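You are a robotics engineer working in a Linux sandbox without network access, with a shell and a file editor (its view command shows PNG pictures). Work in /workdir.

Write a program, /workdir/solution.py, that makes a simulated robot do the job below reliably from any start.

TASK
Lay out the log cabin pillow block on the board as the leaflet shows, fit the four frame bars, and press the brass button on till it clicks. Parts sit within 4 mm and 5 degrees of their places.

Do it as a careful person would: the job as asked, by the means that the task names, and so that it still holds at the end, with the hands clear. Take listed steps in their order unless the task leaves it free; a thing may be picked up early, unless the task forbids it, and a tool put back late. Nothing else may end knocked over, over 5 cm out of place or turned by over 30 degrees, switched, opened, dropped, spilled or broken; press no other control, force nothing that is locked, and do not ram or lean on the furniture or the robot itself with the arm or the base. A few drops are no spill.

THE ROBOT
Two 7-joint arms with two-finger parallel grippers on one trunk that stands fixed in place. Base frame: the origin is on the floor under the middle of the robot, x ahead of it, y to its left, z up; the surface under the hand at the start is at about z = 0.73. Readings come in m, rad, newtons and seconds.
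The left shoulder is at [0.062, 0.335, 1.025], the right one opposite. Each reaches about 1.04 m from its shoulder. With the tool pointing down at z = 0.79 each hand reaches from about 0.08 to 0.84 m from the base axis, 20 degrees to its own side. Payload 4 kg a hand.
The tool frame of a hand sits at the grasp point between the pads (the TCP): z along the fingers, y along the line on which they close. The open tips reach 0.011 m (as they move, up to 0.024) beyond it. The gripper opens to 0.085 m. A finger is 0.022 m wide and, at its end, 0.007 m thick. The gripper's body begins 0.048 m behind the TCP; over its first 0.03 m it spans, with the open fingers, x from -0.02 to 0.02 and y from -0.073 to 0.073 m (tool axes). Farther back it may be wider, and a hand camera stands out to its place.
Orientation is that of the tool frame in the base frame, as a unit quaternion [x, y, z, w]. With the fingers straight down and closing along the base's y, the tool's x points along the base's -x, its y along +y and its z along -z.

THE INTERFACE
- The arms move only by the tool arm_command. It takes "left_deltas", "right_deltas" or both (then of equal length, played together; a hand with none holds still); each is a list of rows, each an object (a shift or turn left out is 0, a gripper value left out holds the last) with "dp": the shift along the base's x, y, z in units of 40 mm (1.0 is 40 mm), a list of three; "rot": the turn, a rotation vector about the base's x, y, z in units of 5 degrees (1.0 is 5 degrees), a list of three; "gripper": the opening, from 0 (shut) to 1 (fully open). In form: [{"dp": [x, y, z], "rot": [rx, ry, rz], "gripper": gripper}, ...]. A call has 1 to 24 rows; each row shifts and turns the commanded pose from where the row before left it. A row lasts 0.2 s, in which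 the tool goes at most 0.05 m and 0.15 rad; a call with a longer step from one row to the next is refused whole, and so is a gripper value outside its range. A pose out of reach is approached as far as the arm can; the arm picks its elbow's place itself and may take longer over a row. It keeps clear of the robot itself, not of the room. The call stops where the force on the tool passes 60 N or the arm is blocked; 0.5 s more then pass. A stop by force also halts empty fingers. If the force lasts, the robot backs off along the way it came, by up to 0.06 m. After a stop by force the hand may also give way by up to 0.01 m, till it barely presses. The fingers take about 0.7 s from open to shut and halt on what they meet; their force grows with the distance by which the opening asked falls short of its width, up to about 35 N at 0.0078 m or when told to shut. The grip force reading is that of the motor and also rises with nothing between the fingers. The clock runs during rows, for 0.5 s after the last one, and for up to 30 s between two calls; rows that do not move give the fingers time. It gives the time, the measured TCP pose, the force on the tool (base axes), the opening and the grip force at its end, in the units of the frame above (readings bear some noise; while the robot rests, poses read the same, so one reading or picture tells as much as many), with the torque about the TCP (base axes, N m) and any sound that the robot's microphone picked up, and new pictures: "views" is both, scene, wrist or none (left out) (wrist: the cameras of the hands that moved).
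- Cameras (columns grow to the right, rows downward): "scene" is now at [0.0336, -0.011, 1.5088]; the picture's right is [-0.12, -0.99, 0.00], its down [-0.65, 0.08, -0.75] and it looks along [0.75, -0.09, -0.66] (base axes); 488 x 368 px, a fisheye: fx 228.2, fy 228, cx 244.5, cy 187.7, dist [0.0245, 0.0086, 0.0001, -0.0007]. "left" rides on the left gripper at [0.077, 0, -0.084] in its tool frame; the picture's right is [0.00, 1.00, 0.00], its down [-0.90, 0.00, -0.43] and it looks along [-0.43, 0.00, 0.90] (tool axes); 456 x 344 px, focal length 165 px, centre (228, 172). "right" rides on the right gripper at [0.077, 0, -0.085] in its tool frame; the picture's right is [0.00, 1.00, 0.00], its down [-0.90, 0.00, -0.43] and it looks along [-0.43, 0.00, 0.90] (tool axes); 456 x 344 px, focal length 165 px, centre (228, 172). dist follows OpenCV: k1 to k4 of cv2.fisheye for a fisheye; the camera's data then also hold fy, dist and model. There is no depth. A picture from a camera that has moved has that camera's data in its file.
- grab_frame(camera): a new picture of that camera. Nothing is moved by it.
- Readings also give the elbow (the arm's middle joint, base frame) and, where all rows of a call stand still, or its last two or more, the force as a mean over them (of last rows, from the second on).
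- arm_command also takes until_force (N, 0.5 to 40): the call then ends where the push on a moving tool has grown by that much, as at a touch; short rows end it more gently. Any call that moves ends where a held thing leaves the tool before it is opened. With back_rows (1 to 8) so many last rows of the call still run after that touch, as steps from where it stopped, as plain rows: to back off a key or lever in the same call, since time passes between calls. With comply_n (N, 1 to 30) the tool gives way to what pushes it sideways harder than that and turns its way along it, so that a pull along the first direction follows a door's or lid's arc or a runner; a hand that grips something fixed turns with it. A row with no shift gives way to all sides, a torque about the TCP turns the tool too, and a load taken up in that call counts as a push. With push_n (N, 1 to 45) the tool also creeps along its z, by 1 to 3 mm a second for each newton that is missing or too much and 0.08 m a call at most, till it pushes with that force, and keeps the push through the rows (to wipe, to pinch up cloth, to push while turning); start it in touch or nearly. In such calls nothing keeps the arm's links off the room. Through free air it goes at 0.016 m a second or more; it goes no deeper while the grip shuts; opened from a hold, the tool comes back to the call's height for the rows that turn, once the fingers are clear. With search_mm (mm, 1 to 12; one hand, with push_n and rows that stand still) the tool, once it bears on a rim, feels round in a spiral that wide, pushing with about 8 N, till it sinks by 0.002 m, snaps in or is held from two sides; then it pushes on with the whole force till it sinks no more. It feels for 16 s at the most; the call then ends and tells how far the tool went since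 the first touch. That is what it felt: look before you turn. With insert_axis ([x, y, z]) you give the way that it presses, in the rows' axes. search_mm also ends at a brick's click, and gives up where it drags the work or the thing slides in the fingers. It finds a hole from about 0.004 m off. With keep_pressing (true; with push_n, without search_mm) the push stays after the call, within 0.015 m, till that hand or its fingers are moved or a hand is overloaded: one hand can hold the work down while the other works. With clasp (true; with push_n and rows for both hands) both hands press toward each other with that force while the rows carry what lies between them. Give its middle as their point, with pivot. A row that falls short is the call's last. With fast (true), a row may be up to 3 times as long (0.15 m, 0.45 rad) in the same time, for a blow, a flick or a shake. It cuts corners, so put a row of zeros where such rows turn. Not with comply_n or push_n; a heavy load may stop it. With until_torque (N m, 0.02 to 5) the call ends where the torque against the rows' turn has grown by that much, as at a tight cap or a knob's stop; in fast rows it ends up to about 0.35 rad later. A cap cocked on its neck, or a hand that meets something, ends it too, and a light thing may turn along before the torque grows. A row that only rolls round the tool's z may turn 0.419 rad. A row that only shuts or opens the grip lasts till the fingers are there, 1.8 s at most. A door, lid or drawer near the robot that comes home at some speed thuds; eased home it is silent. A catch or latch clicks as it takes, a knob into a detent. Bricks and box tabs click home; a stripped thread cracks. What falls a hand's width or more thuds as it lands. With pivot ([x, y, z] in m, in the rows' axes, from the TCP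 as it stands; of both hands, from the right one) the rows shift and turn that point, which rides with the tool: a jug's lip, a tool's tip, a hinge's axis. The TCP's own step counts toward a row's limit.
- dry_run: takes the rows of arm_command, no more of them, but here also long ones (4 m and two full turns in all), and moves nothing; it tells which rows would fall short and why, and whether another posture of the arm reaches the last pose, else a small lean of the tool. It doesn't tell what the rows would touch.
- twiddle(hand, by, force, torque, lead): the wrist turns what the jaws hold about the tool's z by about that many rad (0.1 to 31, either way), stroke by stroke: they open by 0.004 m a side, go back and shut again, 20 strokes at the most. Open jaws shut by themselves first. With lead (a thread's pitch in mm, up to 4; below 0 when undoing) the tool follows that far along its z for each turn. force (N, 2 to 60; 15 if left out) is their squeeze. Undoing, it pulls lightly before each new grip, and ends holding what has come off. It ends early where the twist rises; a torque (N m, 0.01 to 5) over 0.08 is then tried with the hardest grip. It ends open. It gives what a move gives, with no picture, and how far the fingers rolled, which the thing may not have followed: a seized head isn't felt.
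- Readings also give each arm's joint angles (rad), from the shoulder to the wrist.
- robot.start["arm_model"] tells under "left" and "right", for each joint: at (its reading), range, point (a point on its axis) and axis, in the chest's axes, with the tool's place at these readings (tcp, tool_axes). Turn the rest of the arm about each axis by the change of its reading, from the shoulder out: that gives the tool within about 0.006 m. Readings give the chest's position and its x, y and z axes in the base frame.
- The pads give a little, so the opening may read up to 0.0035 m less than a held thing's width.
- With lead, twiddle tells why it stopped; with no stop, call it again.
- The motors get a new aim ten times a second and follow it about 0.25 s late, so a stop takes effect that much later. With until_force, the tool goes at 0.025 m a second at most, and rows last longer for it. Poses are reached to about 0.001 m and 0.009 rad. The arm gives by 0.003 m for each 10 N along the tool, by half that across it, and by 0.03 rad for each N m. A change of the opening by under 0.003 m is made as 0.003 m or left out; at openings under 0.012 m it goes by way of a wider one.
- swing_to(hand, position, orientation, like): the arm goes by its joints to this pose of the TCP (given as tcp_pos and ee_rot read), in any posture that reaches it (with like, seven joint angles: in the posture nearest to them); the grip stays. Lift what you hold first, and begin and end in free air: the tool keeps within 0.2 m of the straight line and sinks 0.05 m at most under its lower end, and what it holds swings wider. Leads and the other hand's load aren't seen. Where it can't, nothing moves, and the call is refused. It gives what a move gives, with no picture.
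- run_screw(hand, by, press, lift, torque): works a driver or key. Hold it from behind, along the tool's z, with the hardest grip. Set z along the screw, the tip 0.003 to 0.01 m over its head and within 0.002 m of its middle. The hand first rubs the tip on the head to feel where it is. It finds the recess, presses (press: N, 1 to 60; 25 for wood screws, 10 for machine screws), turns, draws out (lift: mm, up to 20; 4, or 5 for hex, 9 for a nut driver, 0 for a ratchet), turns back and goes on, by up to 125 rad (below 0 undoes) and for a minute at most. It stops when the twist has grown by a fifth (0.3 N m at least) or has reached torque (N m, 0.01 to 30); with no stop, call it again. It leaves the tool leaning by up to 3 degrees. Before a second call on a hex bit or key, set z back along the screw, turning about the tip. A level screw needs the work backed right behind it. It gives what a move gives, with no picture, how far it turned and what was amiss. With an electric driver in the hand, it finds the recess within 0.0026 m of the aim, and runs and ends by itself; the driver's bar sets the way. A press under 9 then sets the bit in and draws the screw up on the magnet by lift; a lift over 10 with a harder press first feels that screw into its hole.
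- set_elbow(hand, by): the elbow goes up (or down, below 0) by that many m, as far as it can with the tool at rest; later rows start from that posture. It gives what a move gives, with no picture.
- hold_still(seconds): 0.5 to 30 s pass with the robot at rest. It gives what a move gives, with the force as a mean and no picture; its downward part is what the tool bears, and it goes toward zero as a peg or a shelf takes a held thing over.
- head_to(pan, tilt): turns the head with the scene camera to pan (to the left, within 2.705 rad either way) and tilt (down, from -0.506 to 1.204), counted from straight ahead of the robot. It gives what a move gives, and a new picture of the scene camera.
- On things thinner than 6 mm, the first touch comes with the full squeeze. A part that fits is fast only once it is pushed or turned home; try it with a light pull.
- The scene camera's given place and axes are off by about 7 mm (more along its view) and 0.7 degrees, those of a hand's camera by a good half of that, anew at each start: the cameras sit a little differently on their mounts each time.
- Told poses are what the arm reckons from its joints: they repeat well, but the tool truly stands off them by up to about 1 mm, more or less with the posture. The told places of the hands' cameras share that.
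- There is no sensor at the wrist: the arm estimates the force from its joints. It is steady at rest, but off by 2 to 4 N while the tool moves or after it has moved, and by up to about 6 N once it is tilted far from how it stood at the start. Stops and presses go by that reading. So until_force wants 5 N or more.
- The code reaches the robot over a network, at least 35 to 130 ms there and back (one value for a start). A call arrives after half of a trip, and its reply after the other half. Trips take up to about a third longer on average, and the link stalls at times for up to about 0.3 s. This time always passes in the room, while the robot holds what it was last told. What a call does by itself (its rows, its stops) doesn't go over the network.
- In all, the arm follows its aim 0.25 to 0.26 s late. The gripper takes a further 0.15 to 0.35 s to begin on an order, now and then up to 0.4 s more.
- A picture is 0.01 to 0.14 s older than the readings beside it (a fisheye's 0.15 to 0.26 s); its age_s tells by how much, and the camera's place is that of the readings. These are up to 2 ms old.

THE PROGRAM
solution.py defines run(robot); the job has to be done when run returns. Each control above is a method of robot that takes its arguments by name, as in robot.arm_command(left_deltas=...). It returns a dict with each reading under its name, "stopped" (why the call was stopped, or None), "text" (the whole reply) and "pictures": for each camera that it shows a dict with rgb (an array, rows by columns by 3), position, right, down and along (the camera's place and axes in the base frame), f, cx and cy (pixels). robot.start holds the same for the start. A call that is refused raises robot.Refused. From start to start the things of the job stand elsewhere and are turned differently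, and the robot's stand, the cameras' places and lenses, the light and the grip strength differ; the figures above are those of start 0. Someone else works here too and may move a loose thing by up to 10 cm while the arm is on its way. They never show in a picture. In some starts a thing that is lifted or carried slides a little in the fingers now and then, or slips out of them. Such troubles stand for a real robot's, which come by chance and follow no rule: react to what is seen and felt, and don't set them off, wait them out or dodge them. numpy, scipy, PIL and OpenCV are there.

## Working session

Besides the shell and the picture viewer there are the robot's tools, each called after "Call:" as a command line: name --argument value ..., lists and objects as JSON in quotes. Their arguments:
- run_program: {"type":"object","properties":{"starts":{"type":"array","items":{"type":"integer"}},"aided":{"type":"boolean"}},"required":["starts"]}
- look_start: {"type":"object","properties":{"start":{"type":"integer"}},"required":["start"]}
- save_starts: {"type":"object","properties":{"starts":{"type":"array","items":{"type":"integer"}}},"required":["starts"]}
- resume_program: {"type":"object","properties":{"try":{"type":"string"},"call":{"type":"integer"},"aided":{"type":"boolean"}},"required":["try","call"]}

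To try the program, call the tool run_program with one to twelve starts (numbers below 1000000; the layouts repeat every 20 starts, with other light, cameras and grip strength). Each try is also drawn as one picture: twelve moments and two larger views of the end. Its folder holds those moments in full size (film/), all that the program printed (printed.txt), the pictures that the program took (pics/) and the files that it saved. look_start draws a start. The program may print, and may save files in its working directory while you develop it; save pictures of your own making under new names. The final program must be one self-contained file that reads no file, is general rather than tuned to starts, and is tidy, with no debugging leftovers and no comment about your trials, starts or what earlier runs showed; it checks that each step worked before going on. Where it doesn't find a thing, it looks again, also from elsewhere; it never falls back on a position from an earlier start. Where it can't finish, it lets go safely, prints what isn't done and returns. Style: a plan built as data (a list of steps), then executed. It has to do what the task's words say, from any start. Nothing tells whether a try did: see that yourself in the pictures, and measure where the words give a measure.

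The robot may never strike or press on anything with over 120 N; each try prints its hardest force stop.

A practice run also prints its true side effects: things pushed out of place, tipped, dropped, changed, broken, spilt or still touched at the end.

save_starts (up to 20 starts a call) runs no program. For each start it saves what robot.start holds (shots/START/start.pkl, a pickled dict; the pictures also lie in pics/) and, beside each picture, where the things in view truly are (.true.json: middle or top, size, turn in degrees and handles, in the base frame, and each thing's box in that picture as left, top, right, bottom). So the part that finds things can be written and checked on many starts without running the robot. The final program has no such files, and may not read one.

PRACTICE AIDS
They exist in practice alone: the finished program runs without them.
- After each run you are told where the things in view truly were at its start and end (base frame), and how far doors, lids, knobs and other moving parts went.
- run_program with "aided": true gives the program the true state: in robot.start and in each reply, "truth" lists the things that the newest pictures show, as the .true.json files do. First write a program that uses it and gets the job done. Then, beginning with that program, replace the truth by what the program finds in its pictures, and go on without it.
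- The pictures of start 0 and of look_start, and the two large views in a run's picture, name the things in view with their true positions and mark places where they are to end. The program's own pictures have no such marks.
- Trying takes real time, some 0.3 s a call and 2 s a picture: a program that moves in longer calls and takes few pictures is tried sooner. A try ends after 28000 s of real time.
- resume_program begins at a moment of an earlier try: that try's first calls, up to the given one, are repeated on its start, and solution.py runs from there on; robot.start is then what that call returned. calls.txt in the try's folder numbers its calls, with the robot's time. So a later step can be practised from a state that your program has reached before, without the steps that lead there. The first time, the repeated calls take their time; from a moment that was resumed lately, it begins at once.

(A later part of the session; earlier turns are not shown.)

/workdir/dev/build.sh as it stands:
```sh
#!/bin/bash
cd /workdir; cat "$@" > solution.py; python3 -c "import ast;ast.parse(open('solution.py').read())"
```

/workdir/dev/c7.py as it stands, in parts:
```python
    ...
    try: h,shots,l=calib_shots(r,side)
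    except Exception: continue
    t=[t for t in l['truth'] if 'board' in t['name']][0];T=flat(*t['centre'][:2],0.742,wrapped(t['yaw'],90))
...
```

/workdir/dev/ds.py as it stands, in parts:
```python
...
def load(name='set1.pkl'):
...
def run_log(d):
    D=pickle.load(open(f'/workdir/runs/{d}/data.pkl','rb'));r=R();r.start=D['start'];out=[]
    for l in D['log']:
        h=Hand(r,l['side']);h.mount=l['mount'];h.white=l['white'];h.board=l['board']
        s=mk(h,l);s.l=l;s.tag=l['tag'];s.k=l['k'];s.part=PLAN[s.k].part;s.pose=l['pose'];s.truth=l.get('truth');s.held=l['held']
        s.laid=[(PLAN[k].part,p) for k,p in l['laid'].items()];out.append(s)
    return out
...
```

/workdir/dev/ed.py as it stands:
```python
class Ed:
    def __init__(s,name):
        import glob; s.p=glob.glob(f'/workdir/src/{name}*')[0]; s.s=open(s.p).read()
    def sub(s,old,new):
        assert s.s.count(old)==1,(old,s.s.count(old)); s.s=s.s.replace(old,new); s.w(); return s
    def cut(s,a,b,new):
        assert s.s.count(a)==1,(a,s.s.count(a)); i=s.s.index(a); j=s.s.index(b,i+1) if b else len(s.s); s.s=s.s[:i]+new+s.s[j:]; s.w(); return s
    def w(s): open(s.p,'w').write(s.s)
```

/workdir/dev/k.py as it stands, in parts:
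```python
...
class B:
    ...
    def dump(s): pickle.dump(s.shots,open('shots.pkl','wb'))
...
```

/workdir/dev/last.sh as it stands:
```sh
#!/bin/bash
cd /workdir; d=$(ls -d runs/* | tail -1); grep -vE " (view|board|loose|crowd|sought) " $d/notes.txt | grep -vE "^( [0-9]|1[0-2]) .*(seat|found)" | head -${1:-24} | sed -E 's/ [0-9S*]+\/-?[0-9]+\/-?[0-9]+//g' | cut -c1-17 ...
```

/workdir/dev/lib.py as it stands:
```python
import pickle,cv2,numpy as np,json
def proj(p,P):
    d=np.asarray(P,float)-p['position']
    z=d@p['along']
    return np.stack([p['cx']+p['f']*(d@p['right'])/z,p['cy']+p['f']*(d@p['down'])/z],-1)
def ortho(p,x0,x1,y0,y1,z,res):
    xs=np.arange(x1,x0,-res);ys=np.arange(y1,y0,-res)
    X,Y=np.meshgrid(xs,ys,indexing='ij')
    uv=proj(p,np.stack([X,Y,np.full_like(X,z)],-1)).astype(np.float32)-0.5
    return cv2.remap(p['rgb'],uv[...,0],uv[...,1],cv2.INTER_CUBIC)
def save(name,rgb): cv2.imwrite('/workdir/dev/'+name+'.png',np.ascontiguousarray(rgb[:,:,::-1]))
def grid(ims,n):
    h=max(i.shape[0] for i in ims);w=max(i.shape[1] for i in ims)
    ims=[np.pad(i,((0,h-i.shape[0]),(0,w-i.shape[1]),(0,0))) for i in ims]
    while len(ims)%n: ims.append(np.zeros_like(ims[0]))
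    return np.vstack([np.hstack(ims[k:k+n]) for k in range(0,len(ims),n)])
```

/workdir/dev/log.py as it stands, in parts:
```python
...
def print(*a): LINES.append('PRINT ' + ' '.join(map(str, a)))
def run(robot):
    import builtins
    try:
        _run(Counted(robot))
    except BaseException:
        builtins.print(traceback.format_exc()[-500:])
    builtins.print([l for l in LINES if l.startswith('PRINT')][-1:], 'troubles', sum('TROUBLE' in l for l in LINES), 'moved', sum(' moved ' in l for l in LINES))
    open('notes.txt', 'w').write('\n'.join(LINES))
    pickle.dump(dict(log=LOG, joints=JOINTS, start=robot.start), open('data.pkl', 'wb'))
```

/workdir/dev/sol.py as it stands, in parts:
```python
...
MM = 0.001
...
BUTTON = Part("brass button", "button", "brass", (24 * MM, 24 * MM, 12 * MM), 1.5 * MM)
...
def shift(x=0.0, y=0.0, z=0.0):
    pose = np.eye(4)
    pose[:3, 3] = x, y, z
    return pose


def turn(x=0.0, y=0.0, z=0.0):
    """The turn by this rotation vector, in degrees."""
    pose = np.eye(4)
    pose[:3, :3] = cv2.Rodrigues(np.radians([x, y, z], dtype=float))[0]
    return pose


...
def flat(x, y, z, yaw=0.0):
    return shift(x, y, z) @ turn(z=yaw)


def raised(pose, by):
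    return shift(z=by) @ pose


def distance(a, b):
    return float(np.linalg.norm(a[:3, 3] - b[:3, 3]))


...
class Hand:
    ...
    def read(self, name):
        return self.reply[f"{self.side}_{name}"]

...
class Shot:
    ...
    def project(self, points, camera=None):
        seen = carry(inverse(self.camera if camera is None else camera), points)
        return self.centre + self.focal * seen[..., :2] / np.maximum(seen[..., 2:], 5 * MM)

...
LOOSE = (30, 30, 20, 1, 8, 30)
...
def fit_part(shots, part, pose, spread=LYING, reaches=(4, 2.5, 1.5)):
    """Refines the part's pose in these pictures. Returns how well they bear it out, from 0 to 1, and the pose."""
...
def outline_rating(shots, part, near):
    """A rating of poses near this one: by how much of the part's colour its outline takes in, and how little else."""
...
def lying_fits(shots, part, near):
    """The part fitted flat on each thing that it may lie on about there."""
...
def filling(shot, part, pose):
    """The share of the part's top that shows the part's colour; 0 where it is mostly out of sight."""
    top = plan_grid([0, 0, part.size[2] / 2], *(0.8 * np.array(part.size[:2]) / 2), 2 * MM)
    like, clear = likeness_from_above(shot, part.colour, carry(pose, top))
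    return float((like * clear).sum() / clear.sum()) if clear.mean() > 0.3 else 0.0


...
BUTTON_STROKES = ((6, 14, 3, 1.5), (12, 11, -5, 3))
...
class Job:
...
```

Call:
resume_program --try "028_start213" --call 435

```text
start 213: the program ran to its end; ended at 1179 s after 46 calls; force stops 0; side effects: none; picture: runs/032_start213/film.png
truly, at the start (base frame, m): patchwork board middle [0.347, 0.098, 0.748], turned -92.0 degrees; middle patch middle [0.269, -0.105, 0.745], turned -90.0 degrees; short calico strip middle [0.423, 0.293, 0.745], turned -87.0 degrees; long calico strip middle [0.259, 0.477, 0.745], turned -87.0 degrees; short calico strip middle [0.26, -0.22, 0.745], turned -90.0 degrees; long calico strip middle [0.416, -0.124, 0.745], turned -90.0 degrees; short calico strip middle [0.318, 0.316, 0.745], turned -87.0 degrees; long calico strip middle [0.312, 0.455, 0.745], turned -87.0 degrees; short calico strip middle [0.416, -0.263, 0.745], turned -90.0 degrees; long calico strip middle [0.312, -0.25, 0.745], turned -90.0 degrees; short calico strip middle [0.265, 0.339, 0.745], turned -87.0 degrees; long calico strip middle [0.417, 0.433, 0.745], turned -87.0 degrees; short calico strip middle [0.364, -0.23, 0.745], turned -90.0 degrees; long calico strip middle [0.367, 0.394, 0.745], turned -87.0 degrees; frame bar middle [0.471, 0.399, 0.746], turned -87.0 degrees; frame bar middle [0.468, -0.2, 0.746], turned -90.0 degrees
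truly, at the end (base frame, m): patchwork board middle [0.415, 0.082, 0.748], turned -92.0 degrees; middle patch middle [0.415, 0.082, 0.75], turned -92.0 degrees; short calico strip middle [0.413, 0.046, 0.75], turned -2.0 degrees; long calico strip middle [0.378, 0.071, 0.75], turned -92.0 degrees; short calico strip middle [0.403, 0.12, 0.75], turned 178.0 degrees; long calico strip middle [0.451, 0.081, 0.75], turned -92.0 degrees; short calico strip middle [0.412, 0.02, 0.75], turned -2.0 degrees; long calico strip middle [0.351, 0.072, 0.75], turned -92.0 degrees; short calico strip middle [0.404, 0.146, 0.75], turned 178.0 degrees; long calico strip middle [0.477, 0.08, 0.75], turned -92.0 degrees; short calico strip middle [0.411, -0.007, 0.75], turned 178.0 degrees; long calico strip middle [0.325, 0.073, 0.75], turned -92.0 degrees; short calico strip middle [0.405, 0.172, 0.75], turned 178.0 degrees; long calico strip middle [0.503, 0.079, 0.75], turned -92.0 degrees; frame bar middle [0.302, 0.077, 0.751], turned -92.0 degrees; frame bar middle [0.421, -0.031, 0.751], turned 178.0 degrees
['PRINT All done.'] troubles 0 moved 0
```

```bash
/workdir/dev/last.sh 30
```

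```text
17 r t1086 c2 found  [317.5, -100.4, 742.7] yaw 15.9 pitch -0.0 [((0.56), 736), ((1.0), 743), ((0.55), 759), ((1.0), 745)] #1
17 r t1093 c6 shut   [0.9, 0.2, -0.8] [-0.1, -0.1, -0.2] ('None', [0.7, -0.1, -2.0], 0.0241)
17 r t1103 c14 yaw -60 None ('None', [-0.3, -0.7, -1.6], 0.0329)
17 r t1114 c17 shut   [-1.6, 0.6, 0.5] [0.1, 0.2, -0.5] ('None', [0.3, -0.6, -1.2], 0.0234)
17 r t1121 c18 turned [-0.7, 0.7, -1.4] [-0.0, 0.2, -0.2] ('None', [1.8, 1.3, -1.7], 0.0297)
17 r t1126 c20 shut   [-1.3, 0.3, 0.3] [0.0, 0.1, -0.3] ('None', [0.4, 1.0, -1.1], 0.0231)
17 r t1130 c21 turned [-1.1, 0.0, -0.8] [-0.1, 0.1, -0.1] ('None', [0.5, 0.7, 0.1], 0.0304)
17 r t1142 c25 found  [349.3, -214.5, 742.7] yaw 88.3 pitch 0.0 [((0.79), 736), ((0.86), 743), ((0.16), 759), ((0.88), 743)] #3
17 r t1146 c28 shut   [-1.2, 0.3, -0.3] [-0.1, 0.2, -0.4] ('None', [0.4, 0.7, -0.9], 0.0231)
17 r t1152 c30 held   [0.0, -0.0, -0.4] [-0.0, -1.0, 0.0] ((1.0), 0.88) #4
17 r t1157 c35 low    [0.9, 1.1, 2.5] [0.2, -0.1, 0.2] ('None', [1.2, 0.2, -0.4], 0.0231)
17 r t1164 c40 touch  [0.0, 0.0, 1.3] [0.0, 0.0, 0.0] ('stopped in row 8 (righ', [1.0, 0.9, 0.2], 0.0)
   c42 HEARD snap STOP None
17 r t1169 c42 press  [0.0, 0.0, 0.1] [0.0, 0.0, 0.0] ('None', [-3.4, -5.6, 20.9], 0.0)
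   c43 DRIFT right [0.3, 0.1, -12.4] [0.1, 0.1, 0.2]
PRINT All done.
```

```bash
cd /workdir/dev && ls ../runs | tail -2 && cat > half.py <<'E'

_turn_over = Job.turn_over
def turn_over(self, pose, first=[True]):
    global BUTTON_STROKES
    keep = BUTTON_STROKES
    if first: BUTTON_STROKES = keep[:1]; first.pop()
    try: _turn_over(self, pose)
    finally: BUTTON_STROKES = keep
Job.turn_over = turn_over
ROUNDS = 4
E
cd .. && dev/build.sh src/[0-9]*.py dev/log.py dev/res.py dev/half.py
```

```text
031_start213
032_start213
```

Call:
resume_program --try "028_start213" --call 435

```text
start 213: the program ran to its end; ended at 1179 s after 50 calls; force stops 0; side effects: none; picture: runs/033_start213/film.png
truly, at the start (base frame, m): patchwork board middle [0.347, 0.098, 0.748], turned -92.0 degrees; middle patch middle [0.269, -0.105, 0.745], turned -90.0 degrees; short calico strip middle [0.423, 0.293, 0.745], turned -87.0 degrees; long calico strip middle [0.259, 0.477, 0.745], turned -87.0 degrees; short calico strip middle [0.26, -0.22, 0.745], turned -90.0 degrees; long calico strip middle [0.416, -0.124, 0.745], turned -90.0 degrees; short calico strip middle [0.318, 0.316, 0.745], turned -87.0 degrees; long calico strip middle [0.312, 0.455, 0.745], turned -87.0 degrees; short calico strip middle [0.416, -0.263, 0.745], turned -90.0 degrees; long calico strip middle [0.312, -0.25, 0.745], turned -90.0 degrees; short calico strip middle [0.265, 0.339, 0.745], turned -87.0 degrees; long calico strip middle [0.417, 0.433, 0.745], turned -87.0 degrees; short calico strip middle [0.364, -0.23, 0.745], turned -90.0 degrees; long calico strip middle [0.367, 0.394, 0.745], turned -87.0 degrees; frame bar middle [0.471, 0.399, 0.746],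 turned -87.0 degrees; frame bar middle [0.468, -0.2, 0.746], turned -90.0 degrees
truly, at the end (base frame, m): patchwork board middle [0.415, 0.082, 0.748], turned -92.0 degrees; middle patch middle [0.415, 0.082, 0.75], turned -92.0 degrees; short calico strip middle [0.413, 0.046, 0.75], turned -2.0 degrees; long calico strip middle [0.378, 0.071, 0.75], turned -92.0 degrees; short calico strip middle [0.403, 0.12, 0.75], turned 178.0 degrees; long calico strip middle [0.451, 0.081, 0.75], turned -92.0 degrees; short calico strip middle [0.412, 0.02, 0.75], turned -2.0 degrees; long calico strip middle [0.351, 0.072, 0.75], turned -92.0 degrees; short calico strip middle [0.404, 0.145, 0.75], turned 178.0 degrees; long calico strip middle [0.477, 0.08, 0.75], turned -92.0 degrees; short calico strip middle [0.411, -0.007, 0.75], turned 178.0 degrees; long calico strip middle [0.325, 0.072, 0.75], turned -92.0 degrees; short calico strip middle [0.405, 0.172, 0.75], turned 178.0 degrees; long calico strip middle [0.503, 0.079, 0.75], turned -92.0 degrees; frame bar middle [0.302, 0.077, 0.751], turned -92.0 degrees; frame bar middle [0.421, -0.031, 0.751], turned 178.0 degrees
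['PRINT Not done: brass button'] troubles 1 moved 0
```

```bash
cd /workdir; d=$(ls -d runs/* | tail -1); echo $d; head -32 $d/notes.txt | cut -c1-170
```

```text
runs/033_start213
17 r t1083 c1 view   [317.3, -100.2, 742.7] yaw 16.0 pitch -0.0 ((1.0), 0.86) #0
17 r t1086 c2 loose  [317.5, -100.4, 742.7] yaw 15.9 pitch -0.0 [((0.56), 736), ((1.0), 743), ((0.55), 759), ((1.0), 745)] #1
17 r t1086 c2 found  [317.5, -100.4, 742.7] yaw 15.9 pitch -0.0 [((0.56), 736), ((1.0), 743), ((0.55), 759), ((1.0), 745)] #1
17 r t1086 c2 crowd 0.03 [0.0, -0.0, 21.7] [-180.0, -0.0, -0.0] [((0.56), 736), ((1.0), 743), ((0.55), 759), ((1.0), 745)] #1
17 r t1093 c6 shut   [0.6, 0.5, -0.7] [-0.2, -0.2, -0.2] ('None', [0.3, -0.1, -1.7], 0.0241)
17 r t1103 c14 yaw -60 None ('None', [0.5, 1.5, -1.9], 0.0329)
17 r t1114 c17 shut   [-1.1, 0.3, 0.3] [-0.1, -0.1, -0.1] ('None', [-0.4, -0.8, -1.7], 0.0234)
17 r t1120 c18 turned [-0.4, 0.5, -1.1] [0.1, -0.1, -0.1] ('None', [0.9, 2.0, -1.8], 0.0297)
17 r t1128 c21 view   None ((0.81), 0.48) #2
17 r t1128 c21 sought [345.9, -211.7, 742.7] yaw 0.0 pitch 0.0 ((0.81), 0.48) #2
17 r t1131 c22 loose  [347.3, -212.4, 746.8] yaw -2.5 pitch 8.1 [((0.57), 736), ((0.66), 743), ((0.66), 759), ((0.81), 747)] #3
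17 r t1131 c22 found  [347.3, -212.4, 746.8] yaw -2.5 pitch 8.1 [((0.57), 736), ((0.66), 743), ((0.66), 759), ((0.81), 747)] #3
17 r t1131 c22 crowd 0.00 [0.0, -0.0, 21.7] [-180.0, -0.0, -0.0] [((0.57), 736), ((0.66), 743), ((0.66), 759), ((0.81), 747)] #3
17 r t1138 c26 shut   [0.2, -1.2, -0.7] [0.0, -0.1, -0.3] ('None', [-0.8, 0.9, 0.8], 0.0119)
PRINT brass button: the brass button stands on its side
17 r t1140 c27 TROUBLE the brass button stands on its side None ('None', [0.8, 1.9, -2.5], 0.0119)
17 r t1150 c34 view   [350.2, -210.3, 746.8] yaw -2.4 pitch 0.0 ((0.84), 0.63) #4
17 r t1152 c35 loose  [349.7, -210.7, 748.0] yaw -18.3 pitch -9.0 [((0.53), 736), ((0.57), 743), ((0.56), 759), ((0.73), 748)] #5
17 r t1152 c35 found  [349.7, -210.7, 748.0] yaw -18.3 pitch -9.0 [((0.53), 736), ((0.57), 743), ((0.56), 759), ((0.73), 748)] #5
17 r t1152 c35 crowd 0.00 [0.0, -0.0, 21.7] [-180.0, -0.0, -0.0] [((0.53), 736), ((0.57), 743), ((0.56), 759), ((0.73), 748)] #5
17 r t1158 c39 shut   [-0.1, -1.0, -0.3] [0.2, -0.1, -0.1] ('None', [-0.6, -0.1, 0.2], 0.0119)
17 r t1165 c45 stood  [-0.5, -1.0, -5.3] [-0.2, 0.1, -0.2] ('stopped in row 7 (righ', [0.7, 0.9, 0.8], 0.0119)
17 r t1167 c46 rolled [-0.3, 0.1, -0.0] [0.1, 0.1, -0.3] ('None', [-1.0, 0.5, -1.1], 0.0119)
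PRINT Stopping: the brass button won't go into its place.
PRINT Not done: brass button
```

```bash
cd /workdir/dev && python3 - <<'E'
import pickle,cv2,numpy as np,lib
D=pickle.load(open('../runs/033_start213/data.pkl','rb'))
ims=[]
for l in D['log'][2:6]:
    rgb=l['pic']['rgb'];h=cv2.cvtColor(rgb,cv2.COLOR_RGB2HSV)
    m=(h[...,1]>130)&(h[...,0]>15)&(h[...,0]<32);m[:90]=0
    ys,xs=np.nonzero(m);c=(float(np.median(xs)),float(np.median(ys)))
    ims.append(cv2.resize(cv2.getRectSubPix(rgb,(70,70),c),None,fx=4.5,fy=4.5,interpolation=cv2.INTER_CUBIC))
f=cv2.imread('../runs/033_start213/film.png')[600:1000,696:1224,::-1]
ims.append(cv2.resize(f[100:300,164:364],(315,315)))
lib.save('t',lib.grid(ims,5))
E
```

```text
(no output)
```

View /workdir/dev/t.png

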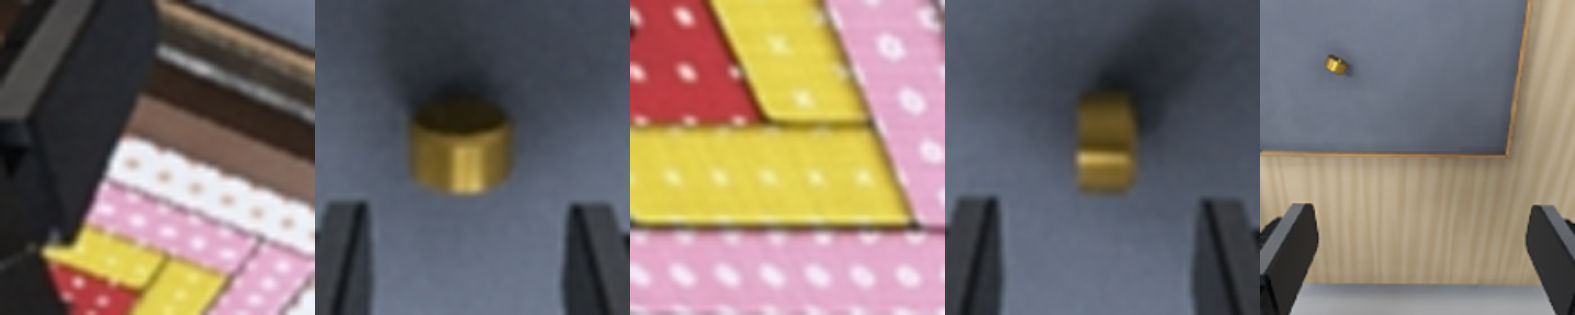

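```bash
cd /workdir/dev && python3 - <<'E'
from ed import Ed
e=Ed('80')
e.sub('''        _, high, thick = part.size
        angle = np.degrees(np.arctan2(thick - 2 * part.rounding, high - 2 * part.rounding)) + 13
''','''        thick, angle = part.size[2], 42 if part.kind == "strip" else 55
''')
E
sed -i 's/^ROUNDS = 4/ROUNDS = 11/' half.py; cd .. && dev/build.sh src/[0-9]*.py dev/log.py dev/res.py dev/half.py
```

```text
(no output)
```

Call:
resume_program --try "028_start213" --call 435

```text
start 213: the program ran to its end; ended at 1407 s after 163 calls; force stops 0; side effects: none; picture: runs/034_start213/film.png
truly, at the start (base frame, m): patchwork board middle [0.347, 0.098, 0.748], turned -92.0 degrees; middle patch middle [0.269, -0.105, 0.745], turned -90.0 degrees; short calico strip middle [0.423, 0.293, 0.745], turned -87.0 degrees; long calico strip middle [0.259, 0.477, 0.745], turned -87.0 degrees; short calico strip middle [0.26, -0.22, 0.745], turned -90.0 degrees; long calico strip middle [0.416, -0.124, 0.745], turned -90.0 degrees; short calico strip middle [0.318, 0.316, 0.745], turned -87.0 degrees; long calico strip middle [0.312, 0.455, 0.745], turned -87.0 degrees; short calico strip middle [0.416, -0.263, 0.745], turned -90.0 degrees; long calico strip middle [0.312, -0.25, 0.745], turned -90.0 degrees; short calico strip middle [0.265, 0.339, 0.745], turned -87.0 degrees; long calico strip middle [0.417, 0.433, 0.745], turned -87.0 degrees; short calico strip middle [0.364, -0.23, 0.745], turned -90.0 degrees; long calico strip middle [0.367, 0.394, 0.745], turned -87.0 degrees; frame bar middle [0.471, 0.399, 0.746], turned -87.0 degrees; frame bar middle [0.468, -0.2, 0.746], turned -90.0 degrees
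truly, at the end (base frame, m): patchwork board middle [0.415, 0.082, 0.748], turned -92.0 degrees; middle patch middle [0.415, 0.082, 0.75], turned -92.0 degrees; short calico strip middle [0.413, 0.045, 0.75], turned -2.0 degrees; long calico strip middle [0.378, 0.07, 0.75], turned -92.0 degrees; short calico strip middle [0.404, 0.119, 0.75], turned 178.0 degrees; long calico strip middle [0.452, 0.08, 0.75], turned -92.0 degrees; short calico strip middle [0.412, 0.019, 0.75], turned -2.0 degrees; long calico strip middle [0.351, 0.071, 0.75], turned -92.0 degrees; short calico strip middle [0.404, 0.146, 0.75], turned 178.0 degrees; long calico strip middle [0.477, 0.08, 0.75], turned -92.0 degrees; short calico strip middle [0.412, -0.007, 0.75], turned 178.0 degrees; long calico strip middle [0.325, 0.073, 0.75], turned -92.0 degrees; short calico strip middle [0.405, 0.172, 0.75], turned 178.0 degrees; long calico strip middle [0.503, 0.079, 0.75], turned -92.0 degrees; frame bar middle [0.302, 0.077, 0.751], turned -92.0 degrees; frame bar middle [0.421, -0.031, 0.751], turned 178.0 degrees
['PRINT Not done: brass button'] troubles 5 moved 3
```

```bash
/workdir/dev/last.sh 40 | cut -c1-150
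```

```text
17 r t1086 c2 found  [317.5, -100.4, 742.7] yaw 15.9 pitch -0.0 [((0.56), 736), ((1.0), 743), ((0.55), 759), ((1.0), 745)] #1
17 r t1093 c6 shut   [0.6, 0.5, -0.7] [-0.2, -0.2, -0.2] ('None', [0.3, -0.1, -1.7], 0.0241)
17 r t1102 c14 yaw -60 None ('None', [0.3, 1.4, -2.1], 0.0329)
17 r t1114 c17 shut   [-1.1, 0.2, 0.1] [0.1, 0.2, -0.5] ('None', [0.2, -0.6, -2.3], 0.0234)
17 r t1120 c18 turned [-0.2, -0.1, -0.9] [0.1, 0.3, -0.2] ('None', [0.6, 2.4, -1.9], 0.0297)
17 r t1131 c22 found  [348.6, -211.8, 746.5] yaw 90.5 pitch 8.0 [((0.53), 736), ((0.49), 743), ((0.52), 759), ((0.74), 746)] #3
17 r t1137 c26 shut   [-1.0, 0.8, -0.8] [-0.1, 0.2, -0.4] ('None', [-1.6, 0.4, 0.2], 0.0252)
17 r t1143 c28 held   [-2.1, 0.0, 0.2] [0.0, -0.4, -0.0] ((0.61), 0.7) #4
17 r t1149 c33 low    [-0.4, 0.6, 10.8] [-0.0, -0.1, 0.1] ('stopped in row 6 (righ', [-0.7, -0.9, 0.1], 0.0252)
17 r t1154 c38 low    [2.5, 0.5, 10.3] [-0.0, -0.4, -0.4] ('stopped in row 6 (righ', [-0.2, -0.3, -1.8], 0.0252)
17 r t1157 c41 low    [-1.6, -0.1, 10.2] [-0.0, 0.2, 0.1] ('stopped in row 6 (righ', [-0.6, -0.3, -2.3], 0.0252)
17 r t1160 c43 low    [0.0, 1.3, 10.2] [-0.0, 0.2, 0.1] ('stopped in row 6 (righ', [-0.9, 0.0, -0.7], 0.0252)
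17 r t1163 c45 low    [0.1, -1.2, 10.4] [-0.0, 0.2, 0.1] ('stopped in row 6 (righ', [-0.9, 0.3, -0.9], 0.0252)
17 r t1166 c48 low    [2.8, 0.2, 10.1] [0.1, -0.3, 0.1] ('stopped in row 6 (righ', [-0.2, 0.6, -0.5], 0.0252)
17 r t1170 c51 low    [-3.3, 0.3, 10.3] [0.1, 0.2, 0.1] ('stopped in row 6 (righ', [-0.3, -1.3, -1.2], 0.0252)
PRINT brass button: the brass button doesn't go onto its pins
17 r t1170 c51 TROUBLE the brass button doesn't go onto its pins None ('stopped in row 6 (righ', [-0.3, -1.3, -1.2], 0.0252)
17 r t1186 c59 found  [345.1, -212.9, 746.3] yaw 89.9 pitch -1.8 [((0.74), 736), ((0.61), 743), ((0.48), 759), ((0.76), 746)] #6
17 r t1201 c63 found  [345.6, -216.7, 742.7] yaw -0.0 pitch -0.0 [((0.56), 736), ((0.77), 743), ((0.53), 759), ((0.65), 748)] #9
17 r t1205 c66 shut   [-0.7, -0.2, 0.1] [0.2, -0.2, -0.2] ('None', [0.8, -0.7, -0.1], 0.0255)
17 r t1211 c68 held   [-3.6, 0.1, 0.2] [0.0, 0.5, -0.0] ((0.91), 0.79) #10
17 r t1216 c73 low    [0.8, 0.2, 4.0] [-0.1, 0.1, 0.1] ('None', [-1.7, -0.7, 1.0], 0.0119)
17 r t1223 c78 touch  [0.0, 0.0, -4.8] [0.0, 0.0, 0.0] ('None', [-1.6, -1.7, 2.3], 0.0)
17 r t1223 c78 press  [0.0, 0.0, -4.8] [0.0, 0.0, 0.0] ('None', [-1.6, -1.7, 2.3], 0.0)
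17 r t1227 c80 moved  [402.1, 136.0, 742.7] yaw 16.0 pitch 0.0 ((0.47), 0.0) #11
17 r t1244 c86 found  None [(0.0, 748), ((0.75), 764), ((0.49), 732)] #17
17 r t1258 c90 moved  [406.3, 135.1, 742.7] yaw 16.0 pitch 0.0 ((0.47), 0.03) #18
17 r t1270 c94 found  [405.6, 138.8, 747.7] yaw -0.2 pitch -0.0 [((0.73), 748), ((0.86), 764), ((0.58), 744)] #22
17 r t1275 c97 blocked [0.4, 0.1, -11.2] [-0.0, -0.1, -0.0] ('stopped in row 5 (righ', [0.0, 1.2, -0.8], 0.0339)
PRINT brass button: the fingers met something beside the brass button
17 r t1275 c97 TROUBLE the fingers met something beside the brass button None ('stopped in row 5 (righ', [0.0, 1.2, -0.8], 0.0339)
17 r t1287 c102 found  [404.8, 141.5, 747.7] yaw 15.8 pitch 0.0 [((0.73), 748), ((0.82), 764), ((0.57), 745)] #26
17 r t1292 c105 blocked [0.1, 1.2, -11.4] [0.0, -0.1, 0.2] ('stopped in row 6 (righ', [-0.6, -1.2, -1.1], 0.0339)
PRINT brass button: the fingers met something beside the brass button
17 r t1292 c105 TROUBLE the fingers met something beside the brass button None ('stopped in row 6 (righ', [-0.6, -1.2, -1.1], 0.0339)
17 r t1299 c108 found  [412.5, 137.9, 771.6] yaw -5.5 pitch 4.5 [((0.63), 748), ((0.71), 764), ((0.78), 772)] #28
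17 r t1308 c112 drag   [-1.7, -17.9, -0.0] [0.0, 0.0, 0.0] ('None', [-2.4, 0.8, 6.3], 0.0)
PRINT brass button: the brass button lay where the fingers couldn't take it
17 r t1308 c112 TROUBLE the brass button lay where the fingers couldn't take it None ('None', [-2.4, 0.8, 6.3], 0.0)
   c113 DRIFT right [-0.4, 0.3, -4.8] [0.0, 0.2, 0.3]
```

```bash
cd /workdir/dev && python3 - <<'E'
import re
s=open('log.py').read()
s=s.replace("start=robot.start), open","start=globals().get('STATE', {}).get('start') or robot.start), open")
open('log.py','w').write(s)
import pickle
st=pickle.load(open('../runs/028_start213/data.pkl','rb'))['start']
for r in ('031','032','033','034'):
    p=f'../runs/{r}_start213/data.pkl';D=pickle.load(open(p,'rb'));D['start']=st;pickle.dump(D,open(p,'wb'))
E
cat ../src/[0-8]*.py > sol.py; grep -E " loose " ../runs/034_start213/notes.txt | cut -c1-140 | sed 's/[()]//g'; python3 - <<'E'
from ds import *
S=run_log('034_start213');ims=[]
for i in (2,3,8,9,16,17,21,22,25,26,27,28):
    s=S[i];P=S[i+(s.tag!='loose')].pose
    c=s.project(P[:3,3])
    im=cv2.getRectSubPix(s.rgb.astype(np.uint8),(80,80),tuple(map(float,c)))
    ims.append(cv2.resize(im,None,fx=3,fy=3,interpolation=cv2.INTER_CUBIC))
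lib.save('t',lib.grid(ims,6))
E
```

```text
17 r t1086 c2 loose  [317.5, -100.4, 742.7] yaw 15.9 pitch -0.0 [0.56, 736, 1.0, 743, 0.55, 759, 1.0, 745] #1
17 r t1131 c22 loose  [348.6, -211.8, 746.5] yaw 90.5 pitch 8.0 [0.53, 736, 0.49, 743, 0.52, 759, 0.74, 746] #3
17 r t1186 c59 loose  [345.1, -212.9, 746.3] yaw 89.9 pitch -1.8 [0.74, 736, 0.61, 743, 0.48, 759, 0.76, 746] #6
17 r t1201 c63 loose  [345.6, -216.7, 742.7] yaw -0.0 pitch -0.0 [0.56, 736, 0.77, 743, 0.53, 759, 0.65, 748] #9
17 r t1232 c82 loose  None [0.52, 748, 0.58, 764, 0.47, 753] #13
17 r t1238 c84 loose  None [0.51, 748, 0.65, 764, 0.52, 750] #15
17 r t1244 c86 loose  None [0.0, 748, 0.75, 764, 0.49, 732] #17
17 r t1263 c92 loose  [397.4, 148.3, 737.6] yaw 8.0 pitch 1.0 [0.6, 748, 0.84, 764, 0.61, 738] #20
17 r t1270 c94 loose  [405.6, 138.8, 747.7] yaw -0.2 pitch -0.0 [0.73, 748, 0.86, 764, 0.58, 744] #22
17 r t1282 c100 loose  [406.3, 145.0, 747.7] yaw 16.1 pitch 0.0 [0.6, 748, 0.76, 764, 0.5, 744] #24
17 r t1287 c102 loose  [404.8, 141.5, 747.7] yaw 15.8 pitch 0.0 [0.73, 748, 0.82, 764, 0.57, 745] #26
17 r t1299 c108 loose  [412.5, 137.9, 771.6] yaw -5.5 pitch 4.5 [0.63, 748, 0.71, 764, 0.78, 772] #28
17 r t1316 c115 loose  [411.2, 132.1, 767.5] yaw 3.0 pitch 15.0 [0.0, 748, 0.55, 764, 0.7, 767] #30
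17 r t1340 c128 loose  [345.2, -219.3, 742.7] yaw 16.2 pitch -0.0 [0.63, 736, 0.8, 743, 0.46, 759, 0.59, 747] #32
17 r t1379 c148 loose  [339.4, -195.4, 742.7] yaw 0.1 pitch -0.0 [0.75, 736, 0.69, 743, 0.0, 759, 0.0, 750] #35
```

View /workdir/dev/t.png

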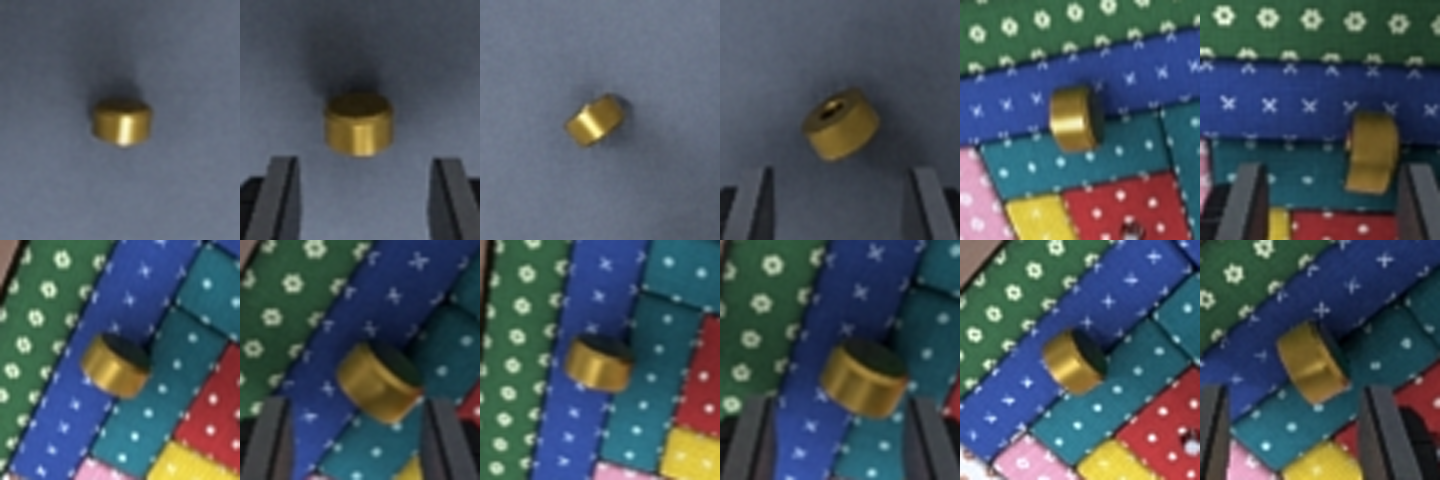

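```bash
cd /workdir/dev && python3 - <<'E'
from ed import Ed
Ed('40').sub('''    half = np.array(part.size) / 2 + margin
    return np.array(list(product(*zip(-half, half))))
''','''    half = np.array(part.size) / 2 + margin
    if part is BUTTON:
        return half * [(np.cos(angle), np.sin(angle), z) for angle in np.radians(range(0, 360, 20)) for z in (-1, 1)]
    return np.array(list(product(*zip(-half, half))))
''')
E
cat ../src/[0-8]*.py > sol.py; cat > b2.py <<'E'
from ds import *
import glob,os
def test(shots,near):
    part=BUTTON
    rating=outline_rating(shots,part,near)
    fits=[(0.15,*f) for f in lying_fits(shots,part,near)]+[(0,*fit_part(shots,part,near,LOOSE,(7,4,2,1.5)))]
    free=fits[-1][2][2,3]
    _,q,pose=max(fits,key=lambda f:f[0]+f[1]-40*abs(f[2][2,3]-free))
    out=[]
    for tip in (0,90):
        def P(by): return shift(*by[:3]*MM)@flat(*near[:3,3],by[3])@turn(x=tip)
        r=differential_evolution(lambda by:-rating(part,P(by))-0.0006*tip,[(-20,20),(-20,20),(-20,35),(0,180)],popsize=10,maxiter=40,seed=0,polish=False)
        out.append((-r.fun,P(r.x),r.x[3]))
    return f"q{q:.2f} z{pose[2,3]*1000:.0f} r{rating(part,pose):.2f} | flat {out[0][0]:.2f} z{out[0][1][2,3]*1000:.0f} | stand {out[1][0]:.2f} z{out[1][1][2,3]*1000:.0f} y{out[1][2]:.0f}"
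for d in ['023_start10','023_start13','023_start8','024_start101','026_start115','026_start117','028_start211','028_start213','033_start213','034_start213']:
    S=run_log(d);n=0
    for i,s in enumerate(S):
        if s.k==17 and s.tag=='loose' and s.pose is not None:
            n+=1
            if n>3 and d<'033': break
            v=S[i-1];near=v.pose if v.pose is not None and distance(v.pose,s.pose)<0.03 else s.pose
            print(d,i,test([v,s],flat(*near[:3,3])))
E
python3 b2.py
```

```text
023_start10 113 q1.00 z743 r0.50 | flat 0.56 z735 | stand 0.57 z740 y177
023_start10 116 q0.97 z743 r0.51 | flat 0.58 z735 | stand 0.59 z740 y179
023_start13 100 q1.00 z743 r0.46 | flat 0.56 z734 | stand 0.58 z740 y157
023_start13 105 q1.00 z743 r0.48 | flat 0.59 z733 | stand 0.60 z740 y156
023_start13 109 q0.91 z764 r0.72 | flat 0.93 z776 | stand 0.98 z778 y160
023_start8 109 q1.00 z743 r0.47 | flat 0.55 z734 | stand 0.53 z742 y12
023_start8 112 q1.00 z743 r0.52 | flat 0.61 z736 | stand 0.59 z740 y29
024_start101 150 q1.00 z743 r0.48 | flat 0.55 z735 | stand 0.58 z741 y161
024_start101 153 q0.94 z743 r0.48 | flat 0.54 z737 | stand 0.57 z742 y145
026_start115 104 q0.99 z743 r0.49 | flat 0.55 z735 | stand 0.58 z741 y166
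026_start115 107 q0.93 z743 r0.50 | flat 0.55 z735 | stand 0.58 z743 y174
026_start117 125 q0.93 z743 r0.51 | flat 0.55 z736 | stand 0.59 z741 y165
026_start117 128 q0.86 z743 r0.49 | flat 0.54 z737 | stand 0.58 z741 y161
028_start211 214 q0.93 z743 r0.53 | flat 0.56 z739 | stand 0.61 z740 y175
028_start211 217 q0.99 z743 r0.53 | flat 0.57 z739 | stand 0.60 z743 y143
028_start211 220 q1.00 z743 r0.51 | flat 0.57 z736 | stand 0.58 z741 y128
028_start213 148 q0.94 z743 r0.49 | flat 0.51 z740 | stand 0.58 z744 y111
028_start213 151 q1.00 z745 r0.45 | flat 0.52 z740 | stand 0.58 z742 y118
028_start213 154 q1.00 z743 r0.51 | flat 0.54 z738 | stand 0.58 z744 y150
033_start213 1 q1.00 z743 r0.51 | flat 0.55 z741 | stand 0.60 z744 y158
033_start213 3 q0.85 z746 r0.10 | flat 0.22 z735 | stand 0.35 z741 y23
033_start213 5 q0.70 z749 r-0.07 | flat 0.06 z734 | stand 0.28 z744 y0
034_start213 1 q1.00 z743 r0.51 | flat 0.55 z741 | stand 0.60 z744 y158
034_start213 3 q0.66 z748 r0.11 | flat 0.23 z739 | stand 0.36 z740 y30
034_start213 6 q0.71 z748 r0.12 | flat 0.21 z740 | stand 0.35 z740 y37
034_start213 9 q0.89 z748 r-0.04 | flat 0.10 z734 | stand 0.28 z747 y46
034_start213 13 q0.49 z748 r-0.05 | flat 0.07 z754 | stand 0.33 z768 y79
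034_start213 15 q0.50 z745 r-0.11 | flat 0.02 z758 | stand 0.30 z766 y76
034_start213 17 q0.72 z764 r-0.03 | flat 0.02 z762 | stand 0.29 z770 y93
034_start213 20 q0.60 z748 r-0.12 | flat 0.01 z765 | stand 0.24 z766 y56
034_start213 22 q0.72 z748 r-0.05 | flat 0.08 z757 | stand 0.30 z763 y61
034_start213 24 q0.84 z766 r-0.13 | flat -0.04 z764 | stand 0.15 z767 y108
034_start213 26 q0.63 z741 r-0.07 | flat 0.07 z758 | stand 0.27 z763 y54
034_start213 28 q0.78 z770 r-0.12 | flat 0.04 z756 | stand 0.27 z764 y72
034_start213 30 q0.00 z769 r-0.38 | flat -0.05 z761 | stand 0.11 z763 y105
034_start213 32 q0.70 z752 r0.10 | flat 0.29 z734 | stand 0.42 z739 y83
034_start213 35 q0.69 z743 r-0.08 | flat 0.00 z734 | stand 0.23 z744 y121
```

```bash
cd /workdir/dev && python3 - <<'E'
from ed import Ed
Ed('40').sub('''    if part is BUTTON:
        return half * [(np.cos(angle), np.sin(angle), z) for angle in np.radians(range(0, 360, 20)) for z in (-1, 1)]
''','')
s=open('b2.py').read()
a=s.index("    out=[]");b=s.index("for d in")
s=s[:a]+'''    crest=replace(BUTTON,size=(20*MM,12*MM,6*MM),rounding=0);face=replace(BUTTON,size=(20*MM,20*MM,2*MM),rounding=0)
    def P(by): return shift(*by[:3]*MM)@flat(*near[:3,3],by[3])
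    def stand(by): return rating(crest,P(by))
    r=differential_evolution(lambda by:-stand(by),[(-20,20),(-20,20),(-15,40),(0,180)],popsize=10,maxiter=40,seed=0,polish=False)
    return f"q{q:.2f} z{pose[2,3]*1000:.0f} face{rating(face,raised(pose,5*MM)):.2f} fill {min(filling(s,part,pose) for s in shots):.2f}| crest {-r.fun:.2f} top{P(r.x)[2,3]*1000+3:.0f} y{r.x[3]:.0f}"
'''+s[b:]
s=s.replace("n>3 and","n>2 and (d,i)!=('023_start13',109) and").replace(": break",": continue").replace("print(d,i,","print(d[4:],i,")
open('b2.py','w').write(s)
E
cat ../src/[0-8]*.py > sol.py; python3 b2.py
```

```text
start10 113 q1.00 z743 face0.41 fill 0.85| crest 0.39 top748 y177
start10 116 q0.97 z743 face0.41 fill 0.82| crest 0.40 top748 y142
start13 100 q1.00 z743 face0.34 fill 0.82| crest 0.38 top753 y133
start13 105 q1.00 z743 face0.35 fill 0.83| crest 0.39 top751 y78
start13 109 q0.91 z764 face0.60 fill 0.88| crest 0.60 top786 y167
start8 109 q1.00 z743 face0.41 fill 0.85| crest 0.38 top750 y133
start8 112 q1.00 z743 face0.45 fill 0.84| crest 0.42 top749 y162
start101 150 q1.00 z743 face0.41 fill 0.83| crest 0.39 top748 y179
start101 153 q0.94 z743 face0.39 fill 0.84| crest 0.38 top749 y134
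start115 104 q0.99 z743 face0.42 fill 0.83| crest 0.39 top747 y158
start115 107 q0.93 z743 face0.42 fill 0.83| crest 0.39 top749 y5
start117 125 q0.93 z743 face0.41 fill 0.84| crest 0.40 top749 y172
start117 128 q0.86 z743 face0.40 fill 0.84| crest 0.40 top748 y164
start211 214 q0.93 z743 face0.42 fill 0.85| crest 0.40 top749 y178
start211 217 q0.99 z743 face0.43 fill 0.87| crest 0.41 top751 y177
start213 148 q0.94 z743 face0.39 fill 0.85| crest 0.39 top749 y97
start213 151 q1.00 z745 face0.37 fill 0.82| crest 0.39 top750 y150
start213 1 q1.00 z743 face0.43 fill 0.86| crest 0.41 top752 y167
start213 3 q0.85 z746 face0.21 fill 0.51| crest 0.33 top748 y32
start213 5 q0.70 z749 face0.02 fill 0.48| crest 0.26 top753 y179
start213 1 q1.00 z743 face0.43 fill 0.86| crest 0.41 top752 y167
start213 3 q0.66 z748 face0.21 fill 0.51| crest 0.34 top751 y30
start213 6 q0.71 z748 face0.20 fill 0.66| crest 0.34 top750 y34
start213 9 q0.89 z748 face0.06 fill 0.43| crest 0.27 top750 y40
start213 13 q0.49 z748 face0.08 fill 0.53| crest 0.34 top776 y77
start213 15 q0.50 z745 face-0.01 fill 0.37| crest 0.31 top776 y77
start213 17 q0.72 z764 face0.09 fill 0.46| crest 0.30 top778 y91
start213 20 q0.60 z748 face0.02 fill 0.36| crest 0.33 top773 y80
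start213 22 q0.72 z748 face0.08 fill 0.57| crest 0.38 top772 y79
start213 24 q0.84 z766 face0.05 fill 0.62| crest 0.27 top773 y83
start213 26 q0.63 z741 face0.03 fill 0.49| crest 0.37 top772 y78
start213 28 q0.78 z770 face0.10 fill 0.63| crest 0.32 top771 y77
start213 30 q0.00 z769 face-0.23 fill 0.25| crest 0.20 top772 y85
start213 32 q0.70 z752 face0.20 fill 0.66| crest 0.36 top748 y86
start213 35 q0.69 z743 face0.02 fill 0.55| crest 0.23 top751 y120
```

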